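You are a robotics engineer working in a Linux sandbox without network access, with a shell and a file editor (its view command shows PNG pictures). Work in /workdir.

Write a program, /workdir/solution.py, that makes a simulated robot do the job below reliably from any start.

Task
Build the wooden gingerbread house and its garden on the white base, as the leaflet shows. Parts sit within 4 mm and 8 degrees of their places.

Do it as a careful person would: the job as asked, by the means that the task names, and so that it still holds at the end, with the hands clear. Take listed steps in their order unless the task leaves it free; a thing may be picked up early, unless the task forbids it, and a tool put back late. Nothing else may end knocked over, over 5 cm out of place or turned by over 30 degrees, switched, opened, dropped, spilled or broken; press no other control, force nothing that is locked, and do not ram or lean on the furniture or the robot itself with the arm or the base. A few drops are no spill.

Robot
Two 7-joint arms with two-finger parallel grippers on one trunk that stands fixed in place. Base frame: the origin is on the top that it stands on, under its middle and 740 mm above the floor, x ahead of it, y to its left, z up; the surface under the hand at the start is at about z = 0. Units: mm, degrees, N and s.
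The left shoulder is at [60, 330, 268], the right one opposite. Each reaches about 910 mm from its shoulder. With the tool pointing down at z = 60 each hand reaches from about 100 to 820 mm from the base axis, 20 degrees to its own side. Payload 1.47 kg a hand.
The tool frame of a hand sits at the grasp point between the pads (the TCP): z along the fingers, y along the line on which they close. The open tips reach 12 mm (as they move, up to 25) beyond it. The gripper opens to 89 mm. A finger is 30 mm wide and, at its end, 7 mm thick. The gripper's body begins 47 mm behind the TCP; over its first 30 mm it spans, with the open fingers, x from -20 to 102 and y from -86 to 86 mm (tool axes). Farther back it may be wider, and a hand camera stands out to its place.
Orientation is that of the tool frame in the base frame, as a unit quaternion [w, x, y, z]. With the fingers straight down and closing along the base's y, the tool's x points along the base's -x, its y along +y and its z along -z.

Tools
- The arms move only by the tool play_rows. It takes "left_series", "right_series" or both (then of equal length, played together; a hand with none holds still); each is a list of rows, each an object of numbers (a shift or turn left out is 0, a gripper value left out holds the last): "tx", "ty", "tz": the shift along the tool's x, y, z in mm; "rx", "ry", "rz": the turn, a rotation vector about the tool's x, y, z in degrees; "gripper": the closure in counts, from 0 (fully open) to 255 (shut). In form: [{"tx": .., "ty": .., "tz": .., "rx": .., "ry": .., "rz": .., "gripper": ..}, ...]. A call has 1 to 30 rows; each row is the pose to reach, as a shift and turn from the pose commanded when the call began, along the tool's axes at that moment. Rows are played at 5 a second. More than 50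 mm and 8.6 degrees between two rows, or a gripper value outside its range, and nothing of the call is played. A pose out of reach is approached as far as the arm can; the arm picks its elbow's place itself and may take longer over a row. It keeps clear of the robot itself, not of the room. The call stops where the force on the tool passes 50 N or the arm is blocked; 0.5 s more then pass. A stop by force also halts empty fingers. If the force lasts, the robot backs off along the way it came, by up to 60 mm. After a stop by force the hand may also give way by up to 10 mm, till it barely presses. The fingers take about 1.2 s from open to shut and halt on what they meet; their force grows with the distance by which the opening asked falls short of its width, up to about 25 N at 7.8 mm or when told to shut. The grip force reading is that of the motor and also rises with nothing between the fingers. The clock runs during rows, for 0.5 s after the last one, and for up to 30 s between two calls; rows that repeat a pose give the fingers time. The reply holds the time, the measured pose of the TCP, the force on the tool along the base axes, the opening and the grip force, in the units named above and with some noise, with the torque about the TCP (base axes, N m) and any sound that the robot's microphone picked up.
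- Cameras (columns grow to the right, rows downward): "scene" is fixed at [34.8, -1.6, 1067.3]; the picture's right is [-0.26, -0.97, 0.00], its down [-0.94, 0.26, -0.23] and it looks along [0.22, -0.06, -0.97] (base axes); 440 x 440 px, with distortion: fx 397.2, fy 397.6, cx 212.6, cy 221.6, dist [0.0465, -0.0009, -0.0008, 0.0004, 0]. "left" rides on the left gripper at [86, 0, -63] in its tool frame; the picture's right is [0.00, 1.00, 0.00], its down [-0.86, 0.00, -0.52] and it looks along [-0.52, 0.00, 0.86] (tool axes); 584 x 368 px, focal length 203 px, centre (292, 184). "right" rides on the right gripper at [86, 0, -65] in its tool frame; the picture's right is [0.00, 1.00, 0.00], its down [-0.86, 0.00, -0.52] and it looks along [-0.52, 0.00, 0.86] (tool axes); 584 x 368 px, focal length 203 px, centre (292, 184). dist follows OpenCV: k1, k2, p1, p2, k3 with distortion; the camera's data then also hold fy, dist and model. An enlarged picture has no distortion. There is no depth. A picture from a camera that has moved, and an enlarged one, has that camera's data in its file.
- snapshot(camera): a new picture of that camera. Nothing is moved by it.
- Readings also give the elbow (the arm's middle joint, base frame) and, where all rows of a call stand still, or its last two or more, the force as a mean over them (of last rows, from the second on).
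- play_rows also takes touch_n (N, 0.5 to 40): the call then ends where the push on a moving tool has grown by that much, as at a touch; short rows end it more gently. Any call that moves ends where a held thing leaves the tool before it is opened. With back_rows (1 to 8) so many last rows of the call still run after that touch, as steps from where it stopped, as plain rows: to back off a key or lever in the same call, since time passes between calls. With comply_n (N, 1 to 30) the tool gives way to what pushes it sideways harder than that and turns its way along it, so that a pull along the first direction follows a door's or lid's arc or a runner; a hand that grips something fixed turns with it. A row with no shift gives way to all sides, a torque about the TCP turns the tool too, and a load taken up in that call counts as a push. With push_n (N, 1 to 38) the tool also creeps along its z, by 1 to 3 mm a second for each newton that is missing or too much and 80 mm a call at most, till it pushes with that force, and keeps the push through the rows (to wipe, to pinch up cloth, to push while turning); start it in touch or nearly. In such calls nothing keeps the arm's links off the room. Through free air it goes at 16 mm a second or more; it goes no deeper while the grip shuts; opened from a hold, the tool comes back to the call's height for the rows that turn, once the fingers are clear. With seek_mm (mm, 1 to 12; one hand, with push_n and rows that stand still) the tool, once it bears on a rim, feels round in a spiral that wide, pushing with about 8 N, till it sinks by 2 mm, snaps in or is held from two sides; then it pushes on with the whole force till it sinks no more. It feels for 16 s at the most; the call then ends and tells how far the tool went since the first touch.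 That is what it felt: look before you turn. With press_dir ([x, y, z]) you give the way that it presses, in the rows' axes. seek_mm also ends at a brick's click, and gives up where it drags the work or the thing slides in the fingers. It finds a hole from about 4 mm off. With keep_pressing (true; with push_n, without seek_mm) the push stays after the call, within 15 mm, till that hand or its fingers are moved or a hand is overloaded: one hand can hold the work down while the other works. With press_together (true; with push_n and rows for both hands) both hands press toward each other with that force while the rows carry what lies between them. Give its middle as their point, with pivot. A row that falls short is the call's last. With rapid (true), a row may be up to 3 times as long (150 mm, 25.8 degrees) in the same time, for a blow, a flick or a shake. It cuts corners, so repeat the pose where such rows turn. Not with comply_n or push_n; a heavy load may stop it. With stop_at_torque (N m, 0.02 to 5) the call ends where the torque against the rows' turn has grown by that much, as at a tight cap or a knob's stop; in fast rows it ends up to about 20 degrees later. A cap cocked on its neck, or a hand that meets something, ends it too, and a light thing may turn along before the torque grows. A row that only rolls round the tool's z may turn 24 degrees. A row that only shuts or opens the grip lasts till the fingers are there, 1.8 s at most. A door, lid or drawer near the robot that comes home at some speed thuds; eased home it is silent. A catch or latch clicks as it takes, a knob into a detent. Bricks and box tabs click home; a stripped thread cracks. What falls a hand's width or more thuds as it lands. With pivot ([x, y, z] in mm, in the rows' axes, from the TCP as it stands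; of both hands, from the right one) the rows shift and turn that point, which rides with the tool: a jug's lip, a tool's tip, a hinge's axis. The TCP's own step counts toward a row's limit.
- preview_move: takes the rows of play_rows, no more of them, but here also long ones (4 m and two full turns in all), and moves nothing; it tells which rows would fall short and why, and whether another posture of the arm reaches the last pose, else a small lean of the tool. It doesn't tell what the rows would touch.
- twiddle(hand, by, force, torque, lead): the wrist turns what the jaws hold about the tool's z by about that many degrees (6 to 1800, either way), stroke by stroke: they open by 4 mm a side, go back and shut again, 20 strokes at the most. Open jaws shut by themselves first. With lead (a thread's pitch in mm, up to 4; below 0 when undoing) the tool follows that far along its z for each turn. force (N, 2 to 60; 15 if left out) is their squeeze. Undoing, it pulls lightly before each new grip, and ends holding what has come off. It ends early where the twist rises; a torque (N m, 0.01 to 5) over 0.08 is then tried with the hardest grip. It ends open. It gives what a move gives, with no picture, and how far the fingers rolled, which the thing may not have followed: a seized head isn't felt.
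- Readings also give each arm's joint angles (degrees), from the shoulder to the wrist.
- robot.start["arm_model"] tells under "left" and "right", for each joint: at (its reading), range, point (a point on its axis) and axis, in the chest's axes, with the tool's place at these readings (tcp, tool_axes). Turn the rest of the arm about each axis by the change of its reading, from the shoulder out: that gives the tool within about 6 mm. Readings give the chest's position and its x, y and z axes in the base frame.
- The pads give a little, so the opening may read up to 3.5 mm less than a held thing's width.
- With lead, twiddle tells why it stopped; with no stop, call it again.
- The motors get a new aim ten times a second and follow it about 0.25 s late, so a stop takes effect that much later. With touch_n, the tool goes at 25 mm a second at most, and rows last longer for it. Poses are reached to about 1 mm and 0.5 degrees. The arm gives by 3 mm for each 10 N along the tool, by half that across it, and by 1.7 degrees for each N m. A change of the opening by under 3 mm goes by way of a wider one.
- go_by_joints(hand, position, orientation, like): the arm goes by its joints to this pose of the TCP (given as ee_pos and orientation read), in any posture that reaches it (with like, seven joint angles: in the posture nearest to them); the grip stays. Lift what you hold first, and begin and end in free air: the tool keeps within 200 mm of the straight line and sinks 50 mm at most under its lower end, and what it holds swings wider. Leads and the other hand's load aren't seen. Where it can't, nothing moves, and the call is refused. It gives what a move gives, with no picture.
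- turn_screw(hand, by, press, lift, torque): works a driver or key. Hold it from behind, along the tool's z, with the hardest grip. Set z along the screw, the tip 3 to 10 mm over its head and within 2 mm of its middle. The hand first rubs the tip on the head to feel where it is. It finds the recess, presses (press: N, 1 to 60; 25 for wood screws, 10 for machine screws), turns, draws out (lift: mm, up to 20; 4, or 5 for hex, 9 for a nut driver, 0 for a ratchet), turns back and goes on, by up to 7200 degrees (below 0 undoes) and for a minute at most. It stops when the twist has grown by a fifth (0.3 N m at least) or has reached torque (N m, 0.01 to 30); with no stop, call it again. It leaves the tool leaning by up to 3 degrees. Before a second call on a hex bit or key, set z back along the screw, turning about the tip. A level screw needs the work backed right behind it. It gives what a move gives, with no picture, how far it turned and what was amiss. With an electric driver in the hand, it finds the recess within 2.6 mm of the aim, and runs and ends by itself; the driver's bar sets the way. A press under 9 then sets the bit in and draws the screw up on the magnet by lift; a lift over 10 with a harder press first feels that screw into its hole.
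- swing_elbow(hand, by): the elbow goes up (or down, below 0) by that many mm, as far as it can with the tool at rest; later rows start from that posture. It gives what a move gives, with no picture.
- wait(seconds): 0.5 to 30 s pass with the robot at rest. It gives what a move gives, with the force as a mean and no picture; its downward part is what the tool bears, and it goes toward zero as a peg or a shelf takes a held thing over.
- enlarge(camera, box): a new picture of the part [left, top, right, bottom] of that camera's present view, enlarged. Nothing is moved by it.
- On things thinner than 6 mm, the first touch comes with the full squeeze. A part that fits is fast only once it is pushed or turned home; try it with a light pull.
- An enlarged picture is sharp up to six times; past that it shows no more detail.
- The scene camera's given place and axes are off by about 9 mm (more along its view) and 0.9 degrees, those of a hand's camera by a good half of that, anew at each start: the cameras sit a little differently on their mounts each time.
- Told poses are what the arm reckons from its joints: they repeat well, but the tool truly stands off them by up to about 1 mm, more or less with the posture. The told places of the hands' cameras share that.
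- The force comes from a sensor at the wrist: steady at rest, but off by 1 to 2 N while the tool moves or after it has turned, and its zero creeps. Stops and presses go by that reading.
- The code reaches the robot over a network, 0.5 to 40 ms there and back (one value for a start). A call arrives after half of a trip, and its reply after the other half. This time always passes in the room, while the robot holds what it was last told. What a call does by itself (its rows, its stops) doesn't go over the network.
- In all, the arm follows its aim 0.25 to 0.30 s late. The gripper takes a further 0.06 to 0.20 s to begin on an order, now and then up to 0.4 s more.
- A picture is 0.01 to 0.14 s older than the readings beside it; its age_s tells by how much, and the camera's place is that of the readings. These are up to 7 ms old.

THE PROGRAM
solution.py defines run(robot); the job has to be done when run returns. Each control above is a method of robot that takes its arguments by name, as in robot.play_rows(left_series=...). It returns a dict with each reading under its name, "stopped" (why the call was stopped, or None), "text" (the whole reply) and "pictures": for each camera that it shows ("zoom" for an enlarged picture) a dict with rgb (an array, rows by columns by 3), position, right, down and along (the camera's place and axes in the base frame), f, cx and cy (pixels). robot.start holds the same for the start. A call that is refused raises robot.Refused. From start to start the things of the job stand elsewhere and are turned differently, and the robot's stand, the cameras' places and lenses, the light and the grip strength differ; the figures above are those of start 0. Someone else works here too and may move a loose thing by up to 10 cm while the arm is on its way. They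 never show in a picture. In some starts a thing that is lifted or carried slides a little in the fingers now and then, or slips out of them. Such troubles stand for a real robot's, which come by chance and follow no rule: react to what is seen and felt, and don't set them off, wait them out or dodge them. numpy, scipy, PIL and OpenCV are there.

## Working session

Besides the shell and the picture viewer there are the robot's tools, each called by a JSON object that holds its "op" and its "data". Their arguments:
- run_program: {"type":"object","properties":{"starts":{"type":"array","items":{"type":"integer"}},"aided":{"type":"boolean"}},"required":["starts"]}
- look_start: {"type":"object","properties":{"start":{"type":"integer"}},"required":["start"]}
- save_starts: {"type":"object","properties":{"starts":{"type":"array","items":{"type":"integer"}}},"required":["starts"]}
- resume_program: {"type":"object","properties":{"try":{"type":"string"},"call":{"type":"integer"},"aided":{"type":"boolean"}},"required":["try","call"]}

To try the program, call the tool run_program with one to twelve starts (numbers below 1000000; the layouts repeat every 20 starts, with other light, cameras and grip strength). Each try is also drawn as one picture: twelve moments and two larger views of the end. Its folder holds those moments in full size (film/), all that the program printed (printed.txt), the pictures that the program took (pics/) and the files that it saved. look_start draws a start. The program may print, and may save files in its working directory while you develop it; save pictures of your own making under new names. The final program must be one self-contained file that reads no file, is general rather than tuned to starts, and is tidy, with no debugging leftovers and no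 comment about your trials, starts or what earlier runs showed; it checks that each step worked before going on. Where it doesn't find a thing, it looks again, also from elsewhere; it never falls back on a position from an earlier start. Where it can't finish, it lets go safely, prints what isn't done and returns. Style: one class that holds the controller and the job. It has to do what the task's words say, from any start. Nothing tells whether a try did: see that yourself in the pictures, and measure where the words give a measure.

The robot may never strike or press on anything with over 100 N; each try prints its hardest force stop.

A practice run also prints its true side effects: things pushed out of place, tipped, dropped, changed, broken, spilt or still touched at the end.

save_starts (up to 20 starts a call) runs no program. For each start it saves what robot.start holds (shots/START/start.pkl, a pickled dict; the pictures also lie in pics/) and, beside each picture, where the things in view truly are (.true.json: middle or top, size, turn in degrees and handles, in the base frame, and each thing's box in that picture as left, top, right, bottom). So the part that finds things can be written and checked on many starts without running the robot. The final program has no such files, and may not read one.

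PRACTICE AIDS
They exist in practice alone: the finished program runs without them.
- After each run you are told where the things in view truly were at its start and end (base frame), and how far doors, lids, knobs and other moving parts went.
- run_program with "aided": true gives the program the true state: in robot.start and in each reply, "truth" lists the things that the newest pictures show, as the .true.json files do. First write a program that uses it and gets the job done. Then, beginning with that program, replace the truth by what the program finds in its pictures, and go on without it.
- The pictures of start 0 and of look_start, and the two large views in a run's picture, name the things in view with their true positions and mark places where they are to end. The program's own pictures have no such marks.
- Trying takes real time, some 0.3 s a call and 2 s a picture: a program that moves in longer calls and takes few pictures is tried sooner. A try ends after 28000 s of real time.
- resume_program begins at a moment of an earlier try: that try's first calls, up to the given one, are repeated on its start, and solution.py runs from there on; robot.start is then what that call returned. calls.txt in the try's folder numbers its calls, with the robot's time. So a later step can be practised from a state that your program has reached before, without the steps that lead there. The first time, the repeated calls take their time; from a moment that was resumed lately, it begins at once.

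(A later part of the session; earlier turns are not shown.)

```bash
cd /workdir && cat src/10_head.py src/20_shapes.py
```

```text
"""Builds the wooden gingerbread house and its garden in the order of the leaflet.

Every part has a geometric model that is fitted to the edges in the hand cameras' pictures. A part is found, gripped,
measured again in the fingers, lined up with its place in one and the same picture, eased home by touch and checked.
"""
import functools
import itertools
from types import SimpleNamespace

import cv2
import numpy as np
from scipy.optimize import least_squares
from scipy.spatial import ConvexHull, cKDTree
from scipy.spatial.transform import Rotation


# ---------------------------------------------------------------- poses (4 x 4 matrices; mm and degrees)

def shift(x=0.0, y=0.0, z=0.0):
    pose = np.eye(4)
    pose[:3, 3] = x, y, z
    return pose


def spin(rotation_vector):
    pose = np.eye(4)
    pose[:3, :3] = cv2.Rodrigues(np.radians(np.asarray(rotation_vector, float)))[0]
    return pose


def turn(axis, degrees):
    return spin(np.eye(3)["xyz".index(axis)] * degrees)


def inverse(pose):
    back = np.eye(4)
    back[:3, :3] = pose[:3, :3].T
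    back[:3, 3] = -pose[:3, 3] @ pose[:3, :3]
    return back


def carry(pose, points):
    return np.asarray(points, float) @ pose[:3, :3].T + pose[:3, 3]


def rotation_vector(pose):
    return Rotation.from_matrix(pose[:3, :3]).as_rotvec(degrees=True)


def angle_between(a, b):
    return float(np.degrees(np.arccos(np.clip((np.sum(a[:3, :3] * b[:3, :3]) - 1) / 2, -1, 1))))


def length(vectors):
    return np.linalg.norm(vectors, axis=-1)


def unit(vectors):
    vectors = np.asarray(vectors, float)
    return vectors / np.maximum(length(vectors), 1e-9)[..., None]


def nudge(step):
    """The pose for six numbers: a shift and a rotation vector."""
    return shift(*step[:3]) @ spin(step[3:])


def steps(pose):
    return np.r_[pose[:3, 3], rotation_vector(pose)]


def flat(pose):
    """The pose laid flat on the table."""
    return shift(*pose[:2, 3]) @ turn("z", np.degrees(np.arctan2(pose[1, 0], pose[0, 0])))


# ---------------------------------------------------------------- shapes

WHITE, GINGER, CHOCOLATE, RED, GREEN, YELLOW, WOOD = range(7)
# For each paint after white balance: its hue, the tolerance of that, and its least and most saturation.
PAINTS = np.array([(0, 400, -1, .24), (23, 5, .58, 2), (15, 7, .33, .7), (3, 8, .48, 2), (112, 32, .28, 2),
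                   (44, 6, .62, 2), (35, 6, .27, .56)], np.float32)
SMOOTH, CONVEX, CONCAVE, ICING = range(4)


def outline_of(half):
    """A symmetric outline from its right half, listed upward."""
    half = [tuple(point) for point in half]
    return half + [(-x, y) for x, y in half[::-1] if abs(x) > 1e-6]


def arc(x, y, radius, start=0.0, end=345.0, count=24):
    angles = np.radians(np.linspace(start, end, count))
    return list(zip(x + radius * np.cos(angles), y + radius * np.sin(angles)))


def rectangle(x, y, width, depth):
    return [(x + a * width / 2, y + b * depth / 2) for a, b in ((-1, -1), (1, -1), (1, 1), (-1, 1))]


def at_height(loop, z):
    return np.c_[np.array(loop, float), np.full(len(loop), z)]


def scatter(loops, normal, spacing, random):
    """Points strewn over a flat face that is bounded by these loops."""
    axes = np.array([unit(loops[0][1] - loops[0][0]), unit(np.cross(normal, loops[0][1] - loops[0][0]))])
    flat = [((loop - loops[0][0]) @ axes.T).astype(np.float32) for loop in loops]
    low, high = flat[0].min(0), flat[0].max(0)
    points = random.uniform(low, high, (int(np.prod(high - low) / spacing ** 2 + random.random()), 2))
    inside = [sum(cv2.pointPolygonTest(loop, tuple(point), False) > 0 for loop in flat) == 1 for point in points]
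    return loops[0][0] + points[np.array(inside, bool)] @ axes


def solid(tubes, paints, spacing):
    """A shape from tubes of rings (the outside, then any holes), with one paint for each band between two rings.

    It consists of points along the edges, of points on the skin, and of signed triangles that tell what it hides.
    """
    faces = [([rings[0][::-1] for rings in tubes], paints[0]), ([rings[-1] for rings in tubes], paints[-1])]
    for rings in tubes:
        for lower, upper, paint in zip(rings, rings[1:], paints):
            faces += [([np.array([lower[i - 1], lower[i], upper[i], upper[i - 1]])], paint) for i in range(len(lower))]
    edges, skin, triangles, met = [], [], [], {}
    random = np.random.default_rng(0)
    for loops, paint in faces:
        normal = unit(np.cross(loops[0], np.roll(loops[0], -1, 0)).sum(0))
        skin += [(point, normal, paint) for point in scatter(loops, normal, 1.3 * spacing, random)]
        for loop in loops:
            triangles += [((loop[0], a, b), normal) for a, b in zip(loop[1:], loop[2:])]
            for a, b in zip(loop, np.roll(loop, -1, 0)):
                met[tuple(a), tuple(b)] = normal, paint
                if (tuple(b), tuple(a)) not in met:
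                    continue
                other, other_paint = met[tuple(b), tuple(a)]
                convex = np.cross(normal, other) @ (b - a) > 1e-6
                sharp = normal @ other < .9 or paint != other_paint
                if convex or sharp:
                    count = int(max(length(b - a) / spacing, min(length(b - a) / 2, 4), 1))
                    edges += [(a + (b - a) * (k + .5) / count, unit(b - a), (normal, other), (paint, other_paint),
                               (CONVEX if convex else CONCAVE) if sharp else SMOOTH) for k in range(count)]
    names = ("edge", "along", "sides", "side_paints", "sort", "skin", "outward", "paint", "triangles", "facing")
    return dict(zip(names, map(np.array, [*zip(*edges), *zip(*skin), *zip(*triangles)])))


def prism(loop, low, high, paint, holes=(), spacing=3.0):
    loops = [loop] + [hole[::-1] for hole in holes]
    return solid([[at_height(each, low), at_height(each, high)] for each in loops], [paint], spacing)


def lathe(profile, paints):
    return solid([[at_height(arc(0, 0, radius), z) for radius, z in profile]], paints, 2.0)


def icing(line, z):
    """A piped white line, as its two borders."""
    points = at_height(line, z)
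    samples = [(a + (b - a) * (k + .5) / count, unit(b - a) * way) for a, b in zip(points, points[1:])
               for count in [int(max(length(b - a) / 4, 1))] for k in range(count) for way in (1, -1)]
    edge, along = map(np.array, zip(*samples))
    return dict(edge=edge, along=along, sides=np.tile([0., 0, 1], (len(edge), 2, 1)),
                side_paints=np.full((len(edge), 2), WHITE), sort=np.full(len(edge), ICING))


def joined(*shapes):
    return {key: np.concatenate([shape[key] for shape in shapes if key in shape]) for key in shapes[0]}


def moved(shape, pose):
    return {key: carry(pose, value) if key in ("edge", "skin", "triangles") else
            value @ pose[:3, :3].T if value.dtype.kind == "f" else value for key, value in shape.items()}


def cookie(half, paint, lines=()):
    """An upright plate, 8 mm thick along y, with the same icing on both faces."""
    piping = [moved(icing(line, 4.3), turn("y", angle)) for line in lines for angle in (0, 180)]
    return moved(joined(prism(outline_of(half), -4, 4, paint), *piping), turn("x", 90))


def scallops(reach, count, level, depth):
    along = np.linspace(0, count, 4 * count + 1)
    return np.c_[reach * (2 * along / count - 1), level + depth * abs(np.sin(np.pi * along))]


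def snow():
    """The top layer of the base."""
    slots = [rectangle(-86, 25, 8.6, 124.7), rectangle(6, 25, 8.6, 124.7), rectangle(-40, -31.5, 34.8, 8.6),
             rectangle(86, 50, 40.8, 8.6), rectangle(78, -58, 40.8, 8.6), arc(-88, -74, 4.3), arc(8, -74, 4.3)]
    return prism(rectangle(0, 0, 250, 200), 10, 22, WHITE, slots, 5)


def make_shapes():
    """The kit and its surroundings. Each origin lies under the middle of the thing; z is up."""
    board = prism(rectangle(0, 0, 260, 280), 0, 10, WOOD, spacing=7)
    return {
        "base": joined(snow(), prism(rectangle(0, 0, 250, 200), 0, 10, RED, spacing=14)),
        "rack": joined(board, prism(rectangle(-52, 0, 144, 228), 10, 22, WOOD, spacing=7),
                       prism(rectangle(85, 0, 78, 228), 10, 22, WOOD, spacing=7)),
        "tray": joined(board, prism(rectangle(65, -100, 90, 26), 10, 22, WOOD, spacing=4),
                       *[prism(rectangle(x, y, 8, 50), 10, 20, WOOD, spacing=4) for x in (-98, -38) for y in (-70, 70)]),
        "leaflet": moved(prism(rectangle(0, 148, 420, 296), -2, 0, WHITE, spacing=7), turn("x", 63)),
        "side wall": cookie([(62, 0), (62, 87.8), (50.6, 87.8), (48.6, 83.8), (48.6, 46.1), (39.4, 46.1), (39.4, 83.8),
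                             (37.4, 87.8)], GINGER,
                            [rectangle(0, 52.8, 32, 30) + [(-16, 37.8)], [(-15, 52.8), (15, 52.8)], [(0, 39), (0, 67)],
                             scallops(34, 4, 80.8, -5)]),
        "gable wall": cookie([(39.4, 0), (41.4, 4), (41.4, 35), (50.6, 35), (50.6, 4), (52.6, 0), (65, 0), (65, 70),
                              (43.05, 88.42), (48.6, 95.1), (49.6, 101.2), (45, 105.05), (39.15, 103.05), (33.55, 96.39),
                              (0, 124.54)], GINGER,
                             [[(-58.4, 67.2), (0, 116.2), (58.4, 67.2)], arc(0, 78.1, 13, 0, 360, 17),
                              [(-12, 78.1), (12, 78.1)], [(0, 66), (0, 90)]]),
        "door": cookie([(17, 0)] + arc(0, 46, 17, 0, 90, 7), RED,
                       [[(13.7, 15.7)] + arc(0, 46, 13.7, 0, 180, 9) + [(-13.7, 15.7)]]),
        "figure": cookie([(20, 0), (20, 15), (18.5, 15.2), (18.2, 21), (11.3, 37.3), (11.3, 43.5)]
                         + arc(20.8, 49.75, 6.25, -90, 90, 9) + [(9.3, 56)] + arc(0, 68.5, 12, -55, 90, 9), GINGER,
                         [[(x, 46), (x, 54)] for x in (-20.1, 20.1)]),
        "tree base": cookie([(20, 0), (20, 12.3), (32, 12.3), (12.4, 66), (6.6, 66), (4.6, 62), (4.6, 37.8)], GREEN),
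        "tree top": cookie([(4.6, 26.7), (4.6, 4), (6.6, 0), (31.9, 0), (2, 82)], GREEN),
        "roof panel": joined(prism(rectangle(0, 0, 98, 128), 0, 6, CHOCOLATE,
                                   [rectangle(0, y, 13.4, 10.3) for y in (-44, 44)]),
                             lathe([(9.8, 6), (9.1, 19.5), (5.3, 25)], [RED, RED]),
                             *[icing(scallops(58, 7, x * way, 6 * way)[:, ::-1], 6.3) for x in (12, 34.3) for way in (1, -1)]),
        "ridge": joined(moved(prism(outline_of([(0, 15.1), (18, 0), (18, 10.9), (11, 21.6)]), -62, 62, WHITE),
                              turn("x", 90)), prism(rectangle(0, 0, 8.1, 8.1), 21.6, 36, WHITE)),
        "chimney": prism(rectangle(0, 0, 22, 22), 0, 32, RED, [rectangle(0, 0, 9.3, 9.3)], 2),
        "candy post": lathe([(2.9, 0), (4, 1.3), (4, 15), (4, 19), (4, 23), (4, 27), (4, 31), (4, 35), (4, 39.6),
                             (7.1, 39.6), (10.9, 44.5), (10.9, 52.5), (8.2, 57.6), (5.5, 60)],
                            [WHITE, WHITE, RED, WHITE, RED, WHITE, RED, WHITE] + [YELLOW] * 5),
    }


def thinned(points, cell):
    return points[np.unique(np.round(points / cell), axis=0, return_index=True)[1]]


SHAPES = make_shapes()
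CLOUDS = {kind: thinned(np.vstack([shape["edge"], shape["skin"]]), 4) for kind, shape in SHAPES.items()}
HULLS = {kind: thinned(corners[ConvexHull(corners).vertices], 3) for kind, shape in SHAPES.items()
         for corners in [shape["triangles"].reshape(-1, 3)]}
MIDDLES = {kind: (hull.min(0) + hull.max(0)) / 2 for kind, hull in HULLS.items()}
FURNITURE = ("base", "rack", "tray", "leaflet")
PLATES = ("side wall", "gable wall", "door", "figure", "tree base", "tree top")

# The leaflet's steps in order: each part and its pose on the base.
HOUSE = shift(-40, 25, 0)
STEPS = ([("side wall", HOUSE @ shift(x, 0, 10) @ turn("z", 90)) for x in (46, -46)]
         + [("gable wall", HOUSE @ shift(0, y, 22)) for y in (44, -44)]
         + [("door", shift(-40, -31.5, 10))]
         + [("roof panel", HOUSE @ turn("z", angle) @ shift(z=146.54) @ turn("y", 40) @ shift(50)) for angle in (180, 0)]
         + [("ridge", HOUSE @ shift(z=139.3)), ("chimney", HOUSE @ shift(z=160.9)), ("tree base", shift(86, 50, 10)),
            ("tree top", shift(86, 50, 22) @ turn("z", 90))]
         + [("candy post", shift(x, -74, 10)) for x in (-88, 8)] + [("figure", shift(78, -58, 10))])
RACK = ([(kind, shift(-52, 68 * row - 102, 10)) for row, kind in enumerate(["side wall"] * 2 + ["gable wall"] * 2)]
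        + [(kind, shift(85, 68 * row - 102, 10)) for row, kind in enumerate(PLATES[2:])])




def below(shape, height):
    """A shape without its edge and skin points above this height."""
    low = {"edge": ("edge", "along", "sides", "side_paints", "sort"), "skin": ("skin", "outward", "paint")}
    return dict(shape, **{key: shape[key][shape[points][:, 2] < height] for points, keys in low.items() for key in keys})


# What a thing is first recognised by.
LOOKS = dict(SHAPES, base=snow(), tray=prism(rectangle(0, 0, 260, 280), 0, 10, WOOD, spacing=7), leaflet=below(SHAPES["leaflet"], 30),
             rack=joined(SHAPES["rack"], *[moved(SHAPES[kind], pose) for kind, pose in RACK]))


def overlap(thing, other):
    """The share of one placed thing that lies within the box round another."""
    local = carry(inverse(other.pose) @ thing.pose, CLOUDS[thing.kind])
    return np.mean((abs(local - MIDDLES[other.kind]) < np.ptp(HULLS[other.kind], axis=0) / 2 + 1).all(1))


def resting(kind, tilt):
    """The pose of a thing that rests on the table at the origin, tipped over by this angle."""
    pose = turn("x", tilt) @ shift(z=-MIDDLES[kind][2])
    return shift(z=-carry(pose, HULLS[kind])[:, 2].min()) @ pose


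RESTS = {kind: [resting(kind, tilt) for tilt in {"chimney": (0, 90), "candy post": (0, 81)}.get(kind, [90 * (kind in PLATES)])]
         for kind in SHAPES}
SYMMETRIES = {kind: [turn("z", angle) for angle in range(0, 360, 360 if kind in FURNITURE else 180)] for kind in SHAPES}
SYMMETRIES["candy post"] = [turn("z", angle) for angle in range(0, 360, 30)]
SYMMETRIES["chimney"] = [turn("z", angle) @ flip for flip in (np.eye(4), shift(z=32) @ turn("x", 180)) for angle in range(0, 360, 90)]


def nearest_twin(kind, pose, like):
    """Of the poses in which a thing looks the same, the one that is turned most like another."""
    if kind == "candy post":
        relative = inverse(pose) @ like
        return pose @ turn("z", np.degrees(np.arctan2(relative[1, 0] - relative[0, 1], relative[0, 0] + relative[1, 1])))
    return min((pose @ twin for twin in SYMMETRIES[kind]), key=lambda each: angle_between(each, like))


def misfit(kind, pose, goal):
    """How far a thing is from a goal, in mm and in degrees."""
    pose = nearest_twin(kind, pose, goal)
    return np.array([length(carry(pose, MIDDLES[kind]) - carry(goal, MIDDLES[kind])), angle_between(pose, goal)])
```

```bash
cd /workdir && cat src/30_vision.py src/40_arm.py src/45_seats.py
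```

```text
# ---------------------------------------------------------------- vision

TABLE = (0, 660)  # how far ahead things are looked for


def camera_pose(picture):
    pose = shift(*picture["position"])
    pose[:3, :3] = Rotation.from_matrix(np.array([picture["right"], picture["down"], picture["along"]]).T).as_matrix()
    return pose


def project(view, points):
    """Pixel coordinates and depths of points in a view."""
    local = carry(inverse(view.pose), points)
    return view.centre + view.focal * local[..., :2] / np.maximum(local[..., 2:], 1), local[..., 2]


def pixels_at(image, places):
    if not places.size:
        return np.zeros(places.shape[:-1] + (3,), np.float32)
    places = places.astype(np.float32)
    sampled = cv2.remap(image, places.reshape(len(places), -1, 2), None, cv2.INTER_LINEAR, borderMode=cv2.BORDER_REPLICATE)
    return sampled.reshape(places.shape[:-1] + (3,))


def likeness(colours, paints):
    """How well (0 to 1) colours agree with paints."""
    if not colours.size:
        return np.zeros(colours.shape[:-1])
    hsv = cv2.cvtColor(np.ascontiguousarray(colours, np.float32).reshape(1, -1, 3), cv2.COLOR_RGB2HSV)
    hue, saturation, value = np.moveaxis(hsv.reshape(colours.shape), -1, 0)
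    middle, tolerance, least, most = np.moveaxis(PAINTS[paints], -1, 0)
    off = abs((hue - middle + 180) % 360 - 180) - tolerance
    return (np.clip(1 - off / 5, 0, 1) * np.clip(1 - np.maximum(least - saturation, saturation - most) / .12, 0, 1)
            * np.clip(value / np.where(least < 0, 45, 10) - .6, 0, 1))


def hidden_by(shapes, eye, points):
    """Which points these shapes hide from an eye."""
    triangles, facing = (np.concatenate([shape[key] for shape in shapes]) for key in ("triangles", "facing"))
    spans, rays = triangles - eye, points - eye - .8 * unit(points - eye) + 1e-3
    middle, centres = unit(unit(rays).sum(0)), spans.mean(1)
    girth = length(spans - centres[:, None]).max(1) / length(centres)
    apart = np.arccos(np.clip(unit(centres) @ middle, -1, 1)) - np.arccos(np.clip((unit(rays) @ middle).min(initial=1), -1, 1))
    spans = spans[(np.sum(centres * facing, 1) < -1e-3) & ((girth >= 1) | (apart < np.arcsin(np.minimum(girth, 1))))]
    volume = np.linalg.det(spans)
    spans, volume = spans[abs(volume) > 1e-2], volume[abs(volume) > 1e-2]
    shares = rays.astype(np.float32) @ np.linalg.inv(spans).T.astype(np.float32)
    crossed = (shares[0] >= 0) & (shares[1] >= 0) & (shares[2] >= 0) & (shares[0] + shares[1] + shares[2] > 1)
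    return crossed @ -np.sign(volume).astype(np.float32) > .5


def in_sight(view, points, shapes):
    """Which points lie in the picture and aren't hidden by the robot or by these shapes."""
    places, depth = project(view, points)
    seen = (depth > 25) & (places > 3).all(1) & (places < view.size - 4).all(1)
    if not seen.any():
        return seen
    eye = view.pose[:3, 3]
    ahead = unit(points[seen] - eye) @ (view.balls[:, :3] - eye).T
    behind_arm = ((ahead > 0) & (ahead < length(points[seen] - eye)[:, None])
                  & (length(view.balls[:, :3] - eye) ** 2 - ahead ** 2 < view.balls[:, 3] ** 2)).any(1)
    seen[seen] = ~behind_arm & ~hidden_by([view.robot, *shapes], eye, points[seen])
    return seen


def edges_toward(shape, toward):
    """The edge points that show from these directions, and which of their two faces look that way."""
    front = np.einsum("nsk,nk->ns", shape["sides"], np.broadcast_to(toward, shape["edge"].shape)) > 0
    steep = np.sum(shape["sides"][:, 0] * unit(toward), -1) > .25
    shown = np.choose(shape["sort"], [front[:, 0] != front[:, 1], front.any(1), front.all(1), steep])
    return np.flatnonzero(shown), front


def edges_in(view, shape, others, about):
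    """The visible edge points of a placed shape: pixels, outward normals, and their motion for a nudge about a pose."""
    index, front = edges_toward(shape, view.pose[:3, 3] - shape["edge"])
    index = index[in_sight(view, shape["edge"][index], [shape, *others])]
    points, front, side = shape["edge"][index], front[index], np.where(front[index, 0], 0, 1)
    places, depth = project(view, points)
    tangent = project(view, points + shape["along"][index] * (.1 - .2 * side)[:, None])[0] - places
    normal = unit(tangent[:, ::-1] * [-1, 1])
    scale = view.focal / depth
    lever = np.c_[normal, -np.sum(normal * (places - view.centre), 1) / view.focal] * scale[:, None]
    lever = lever @ view.pose[:3, :3].T @ about[:3, :3]
    piped = shape["sort"][index] == ICING
    return SimpleNamespace(
        places=places + normal * (piped * np.maximum(.85 * scale, 1.1))[:, None], normal=normal, scale=scale, piped=piped,
        motion=np.c_[lever, np.radians(np.cross(carry(inverse(about), points), lever))], rim=~front.all(1),
        weight=np.minimum(length(tangent) / (.06 * scale), 1), inner=shape["side_paints"][index, side],
        outer=shape["side_paints"][index, 1 - side])


def edge_candidates(view, edges, reach, count=6):
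    """For each edge point, the offsets along its normal of the likeliest edges in the picture, and their quality."""
    offsets = np.arange(-reach - 3, reach + 4)
    line = edges.places[:, None] + edges.normal[:, None] * offsets[:, None]
    beside = edges.normal[:, None, ::-1] * [-1, 1]
    one, other = pixels_at(view.image, line + beside), pixels_at(view.image, line - beside)
    colours = (one + other) / 2 * view.balance
    change = colours[:, 2:] - colours[:, :-2]
    contrast = (length(change) - .7 * length(one - other)[:, 1:-1]) / (length(colours[:, 1:-1]) + 40)
    before, here, after = contrast[:, 1:-3], contrast[:, 2:-2], contrast[:, 3:-1]
    inside, outside = likeness(colours[:, 1:-5], edges.inner[:, None]), likeness(colours[:, 5:-1], edges.outer[:, None])
    agreement = np.where(edges.rim[:, None], (.25 + .75 * inside) * (1 - .25 * outside), .15 + .55 * inside * outside)
    agreement = np.where(edges.piped[:, None], np.clip(-change[:, 2:-2, 2] / 18, 0, 1), agreement)
    quality = agreement * here ** 2 / (here ** 2 + .04 ** 2) * ((here > before) & (here >= after) & (here > .012))
    exact = offsets[3:-3] + (after - before) / np.maximum(2 * (2 * here - before - after), 1e-6)
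    best = np.argsort(-quality * (1 - .2 * abs(offsets[3:-3]) / reach), 1)[:, :count]
    return np.take_along_axis(np.clip(exact, -999, 999), best, 1), np.take_along_axis(quality, best, 1)


def fit_shape(shape, pose, views, others, spread, about, starts=24):
    """Fits a shape to the views' edges. The pose is known within `spread` (six numbers, in the frame `about`).

    Returns the pose, the share of the outline and skin that the pictures confirm, and the doubt that remains.
    """
    spread, total = np.asarray(spread, float), np.zeros(6)
    result = SimpleNamespace(pose=pose, score=0.0, outline=0.0, skin=0.0, points=0, doubt=np.diag(spread ** 2))
    random = np.random.default_rng(0)
    for share, tries in ((1, starts), (.35, starts // 3), (.08, 0)):
        placed, rows = moved(shape, result.pose), []
        for view in views:
            edges = edges_in(view, placed, others, about)
            if len(edges.places) > 3:
                reach = int(np.clip(2 * share * np.percentile(length(edges.motion * spread), 90), 4, 80))
                rows.append((edges.motion, edges.scale, edges.weight, edges.rim | edges.piped,
                             *edge_candidates(view, edges, reach)))
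        if not rows:
            return result
        motion, scale, weight, bold, offsets, quality = (np.concatenate(part).astype(np.float32) for part in zip(*rows))
        sharpest = np.hypot(.55, .13 * scale)
        trust = weight / (3 * sharpest) ** 2
        products = (motion[:, :, None] * motion[:, None]).reshape(-1, 36)
        guesses = np.vstack([np.zeros(6), random.normal(size=(tries, 6)) * spread * share * .8])
        for blur in (.4, .28, .2, .14, .1, .06, .03, 0, 0, 0):
            width = np.hypot(sharpest, blur * share * length(motion * spread)).astype(np.float32)
            miss = (offsets - (guesses.astype(np.float32) @ motion.T)[..., None]) / width[:, None]
            match = quality * np.exp(-.5 * np.minimum(miss ** 2, 60))
            target, match = offsets[np.arange(len(offsets)), match.argmax(2)], match.max(2)
            normal = ((match * trust) @ products).reshape(-1, 6, 6) + np.diag(spread ** -2.0)
            pull = (match * trust * target) @ motion - total / spread ** 2
            guesses = np.linalg.solve(normal, pull[..., None])[..., 0]
        best = np.argmax(match @ weight / weight.sum() - .004 * np.sum(((guesses + total) / spread) ** 2, 1))
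        total = total + guesses[best]
        result.pose = about @ nudge(guesses[best]) @ inverse(about) @ result.pose
        about = about @ nudge(guesses[best])
    result.outline = float(np.average(np.minimum(match[best] / .5, 1), weights=weight * (.25 + bold) + 1e-9))
    result.skin = skin_agreement(moved(shape, result.pose), views, others)
    result.score = result.outline * (.4 + .6 * min(result.skin / .8, 1))
    result.points, result.doubt = len(weight), np.linalg.inv(normal[best])
    return result


def skin_agreement(shape, views, others):
    """How well the visible skin of a placed shape has its paint's colour."""
    values = [np.ones(1) / 2]
    for view in views:
        index = np.flatnonzero(np.sum(unit(view.pose[:3, 3] - shape["skin"]) * shape["outward"], 1) > .2)
        index = index[::len(index) // 300 + 1]
        index = index[in_sight(view, shape["skin"][index], [shape, *others])]
        colours = pixels_at(view.image, project(view, shape["skin"][index])[0]) * view.balance
        values.append(likeness(colours, shape["paint"][index]))
    return float(np.concatenate(values).mean())


def white_balance(image):
    pale = image[(image.min(2) > .72 * image.max(2)) & (image.min(2) > 90) & (image.max(2) < 250)]
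    return np.median(pale[:, 1:2] / pale, 0) if len(pale) else np.ones(3, np.float32)


def some(items, count):
    return items[np.unique(np.linspace(0, len(items) - 1, count).astype(int))] if len(items) else items


def marks_of(shape, cell):
    """What tells a shape from above: points of each paint, and pairs of points astride its borders, side by side."""
    up, radius = np.array([.013, .007, 1]), length(shape["edge"][:, :2]).max()
    top = shape["outward"][:, 2] > -.1
    top[top] = ~hidden_by([shape], up * 9000, shape["skin"][top] + shape["outward"][top])
    patches = {paint: some(shape["skin"][top & (shape["paint"] == paint)], 16) for paint in np.unique(shape["paint"][top])
               if radius > 40 or np.mean(shape["paint"][top] == paint) > .4}
    index, front = edges_toward(shape, up)
    index = index[~front[index].all(1) & (abs(shape["along"][index, 2]) < .92)]
    index = index[~hidden_by([shape], up * 9000, shape["edge"][index])]
    outward = unit(np.cross(shape["along"][index], up)) * np.where(front[index, :1], cell, -cell) * 1.2
    group = np.round(np.arctan2(outward[:, 1], outward[:, 0]) * 2 / np.pi) % 4
    groups = [some(np.flatnonzero(group == each), 8 + int(radius / 10)) for each in np.unique(group)]
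    return patches, [[shape["edge"][index[each]] + way * outward[each] for way in (-1, 1)] for each in groups]


def search(view, shape, taken, yaws):
    """The likeliest places of a shape on the table, as (score, pose), apart from the hulls that are taken."""
    eye, radius = view.pose[:3, 3], length(shape["edge"][:, :2]).max()
    cell = np.clip(radius / 34, 2.4, 6)
    lens = np.c_[np.eye(3, 2) * view.focal, np.r_[view.centre + 1.5, 1]] @ view.pose[:3, :3].T
    image, free = np.pad(view.image * view.balance, [(1, 1), (1, 1), (0, 0)], "edge"), np.pad(np.ones(view.size[::-1]), 1)
    for places, depth in (project(view, hull) for hull in taken):
        if (depth > 25).any():
            cv2.fillConvexPoly(free, cv2.convexHull((places[depth > 25] + 1.5).astype(np.int32)), 0)

    def look_up(picture, rays, offsets):
        x, y, depth = rays.T[:, None] + (lens @ turned @ offsets.T).astype(np.float32)[..., None]
        return picture[np.clip(y / depth, 0, view.size[1] + 1).astype(int), np.clip(x / depth, 0, view.size[0] + 1).astype(int)]

    def painted(rays, paint_map, points):
        return np.minimum(look_up(paint_map, rays, points).mean(0) * (2 if radius > 170 else 1), 1)

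    def bordered(rays, inner, outer):
        inside = look_up(image, rays, inner)
        change = (inside - look_up(image, rays, outer)) / (inside.sum(2, keepdims=True) + 70)
        return np.sqrt(.05 + length((change / (length(change)[..., None] + .05)).mean(0)))

    patches, borders = marks_of(shape, cell)
    tests = sorted([(painted, cv2.dilate(likeness(image, paint), None) * free, points) for paint, points in patches.items()],
                   key=lambda test: test[1].mean()) + [(bordered, *pairs) for pairs in borders]
    spots = np.mgrid[TABLE[0]:TABLE[1]:cell, eye[1] - eye[2]:eye[1] + eye[2]:cell, 4:5].reshape(3, -1).T
    all_rays, best, best_yaw = ((spots - eye) @ lens.T).astype(np.float32), np.zeros(len(spots)), np.zeros(len(spots))
    for yaw in np.arange(*yaws, np.degrees(2 * cell / radius)):
        turned = turn("z", yaw)[:3, :3]
        alive = np.flatnonzero(painted(all_rays, tests[0][1], some(tests[0][2], 3)) > .4)
        score = np.ones(len(alive))
        for test, *details in tests:
            score = score * test(all_rays[alive], *details)
            kept = score >= max(.6 * score.max(initial=0), .01)
            alive, score = alive[kept], score[kept]
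        best_yaw[alive[score > best[alive]]] = yaw
        best[alive] = np.maximum(best[alive], score)
    found = []
    while len(found) < 5 and best.max() > .02:
        first = best.argmax()
        found.append((best[first], shift(*spots[first]) @ turn("z", best_yaw[first])))
        best[length(spots - spots[first]) < max(radius / 3, 14)] = 0
    return found


# ---------------------------------------------------------------- the robot's geometry

HANDS = ("left", "right")
OTHER = {"left": "right", "right": "left"}
MIRROR = {"left": np.array([1., -1, 1]), "right": np.ones(3)}  # the left arm mirrors the right one
SHOULDER = np.array([60., -330, 268])
UPPER_ARM, FOREARM, WRIST = np.array([52.5, 0, 293]), np.array([77.5, 0, -342.5]), np.array([76., 0, -247])
DOWN = turn("x", 180)  # fingers down, camera ahead
# Balls that cover an arm: the joint that they follow, their middle from there, their radius.
BALLS = np.array([(0, 0, 0, -240, 66), (0, 0, 0, -160, 55), (0, 0, 0, -80, 55), (0, 0, 0, 0, 58), (1, 0, 75, 0, 58),
                  (1, 0, 75, 90, 56), (1, 0, 25, 150, 55), (2, 10, -10, 220, 55), (3, 0, 0, 0, 56), (3, 0, -70, 0, 56),
                  (3, 50, -65, -50, 55), (3, 77, -20, -105, 52), (3, 77, 0, -170, 50), (4, 0, -10, 115, 46),
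                  (4, 0, -45, 60, 45), (4, 0, -50, 0, 50), (5, 10, 0, 0, 50), (5, 76, 0, 10, 50), (5, 76, 0, -55, 44),
                  (6, 0, 0, -120, 58), (6, 0, 40, -65, 45), (6, 0, -40, -65, 45), (6, 88, 0, -82, 30),
                  (6, 0, 30, -8, 32), (6, 0, -30, -8, 32)], float)
RADII, ON_TOOL = BALLS[:, 4], BALLS[:, 0] == 6
MAST = np.array([(20, 0, 50, 70), (20, 0, 120, 70)] + [(0, 0, z, 42) for z in range(180, 800, 50)], float)
PAD_HALF_WIDTH = 16.0


def turns(axis, angles):
    """Rotation matrices about y or z for an array of angles in radians."""
    a, b = (2, 0) if axis == "y" else (0, 1)
    matrices = np.tile(np.eye(3), (len(angles), 1, 1))
    matrices[:, a, a] = matrices[:, b, b] = np.cos(angles)
    matrices[:, b, a] = np.sin(angles)
    matrices[:, a, b] = -matrices[:, b, a]
    return matrices


def arm_at(hand, postures):
    """The tool's poses and the middles of the arm's balls for rows of joint angles."""
    angles = np.radians((np.atleast_2d(postures) - [0, 0, 0, 180, 0, 0, 0]) * [1, 1, 1, 1, -1, 1, -1])
    axes, origin, balls = np.eye(3), np.tile(SHOULDER, (len(angles), 1)), []
    for joint, axis in enumerate("zyzyzyz"):
        axes = axes @ turns(axis, angles[:, joint]) @ (DOWN[:3, :3] if joint == 6 else np.eye(3))
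        balls.append(origin[:, None] + BALLS[BALLS[:, 0] == joint, 1:4] @ axes.transpose(0, 2, 1))
        origin = origin + axes @ {2: UPPER_ARM, 3: FOREARM, 5: WRIST}.get(joint, np.zeros(3))
    poses = np.tile(np.eye(4), (len(angles), 1, 1))
    poses[:, :3, :3], poses[:, :3, 3] = axes * np.outer(MIRROR[hand], MIRROR[hand]), origin * MIRROR[hand]
    return poses, np.concatenate(balls, 1) * MIRROR[hand]


def postures_for(hand, pose, step=2.0):
    """Rows of joint angles that put the tool at this pose, for a sweep of the last joint."""
    def pitch(vectors):
        return np.arctan2(vectors[..., 0], vectors[..., 2])

    last = np.radians(np.arange(-174, 175, step))
    axes = pose[:3, :3] * np.outer(MIRROR[hand], MIRROR[hand]) @ DOWN[:3, :3] @ turns("z", last)
    wrist = pose[:3, 3] * MIRROR[hand] - SHOULDER - axes @ WRIST
    bend = (length(wrist) ** 2 - UPPER_ARM @ UPPER_ARM - FOREARM @ FOREARM) / (2 * length(UPPER_ARM) * length(FOREARM))
    elbow = pitch(UPPER_ARM) - pitch(FOREARM) + np.arccos(np.clip(bend, -1, 1))
    in_forearm, in_hand = turns("y", -elbow) @ UPPER_ARM + FOREARM, np.einsum("nij,ni->nj", axes, wrist)
    reached = (abs(bend) < 1) & (abs(in_hand[:, 1]) < abs(in_forearm[:, 0]))
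    twist = np.arcsin(np.clip(in_hand[:, 1] / in_forearm[:, 0], -1, 1))
    found = []
    for roll in (twist, np.pi - twist):
        nod = pitch(np.einsum("nij,nj->ni", turns("z", roll), in_forearm)) - pitch(in_hand)
        upper = axes @ turns("y", -nod) @ turns("z", roll) @ turns("y", -elbow)
        for way in (1, -1):
            found.append(np.c_[np.arctan2(way * upper[:, 1, 2], way * upper[:, 0, 2]),
                               way * np.arccos(np.clip(upper[:, 2, 2], -1, 1)),
                               np.arctan2(way * upper[:, 2, 1], -way * upper[:, 2, 0]), elbow, roll, nod, last][reached])
    return (np.degrees(np.vstack(found)) + 180) % 360 - 180 + [0, 0, 0, 180, 0, 0, 0]


def gap_between(balls, radii, others, other_radii):
    """The least gap between each row of balls and other balls."""
    return (length(balls[..., :, None, :] - others[..., None, :, :]) - radii[:, None] - other_radii).min((-1, -2))


def tip_reach(opening):
    """How far the finger tips stand beyond the TCP; they swing on 55 mm links."""
    return float(np.sqrt(55 ** 2 - (opening / 2 - 8.9) ** 2) - 29.4)


@functools.lru_cache
def gripper_boxes(opening):
    """Boxes (middle, half size) that cover the hand, in the tool's frame: the pads first, the camera last."""
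    half, tip = opening / 2, tip_reach(opening)
    finger = [(-PAD_HALF_WIDTH, PAD_HALF_WIDTH, half, half + 7, tip - 39, tip),
              (-8.5, 8.5, half + 7, half + 13.5, tip - 40, tip - 9), (-14, 14, half + 1, half + 17, tip - 52, tip - 39),
              (-14, 14, min(half + 4, 26), half + 20, -47, tip - 52), (-10, 10, half + 15, half + 30, -60, tip - 47),
              (-9, 9, half + 30, 54 + .75 * half, -85, tip - 56)]
    limits = [(x0, x1, *sorted((way * y0, way * y1)), z0, z1) for x0, x1, y0, y1, z0, z1 in finger for way in (1, -1)]
    limits += [(-26, 26, -53, 53, -80, -45), (-38, 38, -53, 53, -210, -80), (-57, -30, -18, 18, -122, -75),
               (30, 90, -9, 9, -130, -85), (70, 110, -21, 21, -102, -52)]
    limits = np.array(limits, float).reshape(-1, 3, 2)
    return limits.mean(2), (limits[..., 1] - limits[..., 0]) / 2


CORNERS = np.array(list(itertools.product((-1, 1), repeat=3)), float)
CUBE = prism(rectangle(0, 0, 2, 2), -1, 1, WHITE, spacing=.5)


def gripper_gap(pose, opening, points):
    """The least gap between the hand at this pose and these points or the table. All but the pads get a margin."""
    middles, halves = gripper_boxes(opening)
    halves = halves + 2 * (np.arange(len(halves)) > 1)[:, None]
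    gap = carry(pose, middles[:, None] + halves[:, None] * CORNERS)[..., 2].min()
    local = carry(inverse(pose), points)
    local = local[((local > (middles - halves).min(0) - 10) & (local < (middles + halves).max(0) + 10)).all(1)]
    return float((abs(local[:, None] - middles) - halves).max(2).min(initial=min(gap, 10)))


# How each part is held: the height of the point between the pads, how far the tips may pass it, the width there,
# the directions in which the fingers may close, and the greatest tilt of the tool.
GRIPS = {"side wall": (74, 12, 8, [0], 30), "gable wall": (106, 12, 8, [0], 30), "door": (38, 9, 34, [90], 45),
         "figure": (67, 12, 8, [0], 30), "tree base": (54, 12, 8, [0], 30), "tree top": (68, 10.5, 8, [0], 30),
         "roof panel": (13, 4.6, 19.2, range(0, 180, 30), 30), "ridge": (6, 3.6, 36, [90], 45),
         "chimney": (19, 11, 22, [0], 60), "candy post": (48.5, 10, 21.7, [0], 60)}


def grasps_of(kind):
    """Ways to hold a part: for each direction of the tool, a list of (cost, the tool's pose on the part), the best first."""
    height, depth, width, headings, steepest = GRIPS[kind]
    directions = []
    for heading, tilt in itertools.product(headings, range(-steepest, steepest + 1, 15)):
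        options = [(1.5 * abs(tilt) + 2 * abs(aside) + 4 * (depth - inset), shift(z=height) @ turn("z", heading)
                    @ turn("y", tilt) @ DOWN @ shift(aside, 0, inset - tip_reach(width)))
                   for aside in (0, 6, -6, 10, -10) for inset in (depth, depth * .55, depth - 3.2) if inset > 0]
        options = [each for each in options if gripper_gap(shift(z=500) @ each[1], width + 8, CLOUDS[kind] + (0, 0, 500)) > 1.2]
        directions += [sorted(options, key=lambda option: option[0])] * bool(options)
    return sorted(directions, key=lambda options: options[0][0])


# How each part goes home: the length of its way from the first touch, and the play that it has there.
SEATS = {"side wall": (12, .3), "gable wall": (76, 2), "door": (12, .3), "figure": (12, .3), "tree base": (12, .3),
         "tree top": (54, 2), "roof panel": (14, 1), "ridge": (15, 4), "chimney": (17, .6), "candy post": (12, 1.2)}
HOVER, STAND_OFF, LIFT = 14, 75, 45
```

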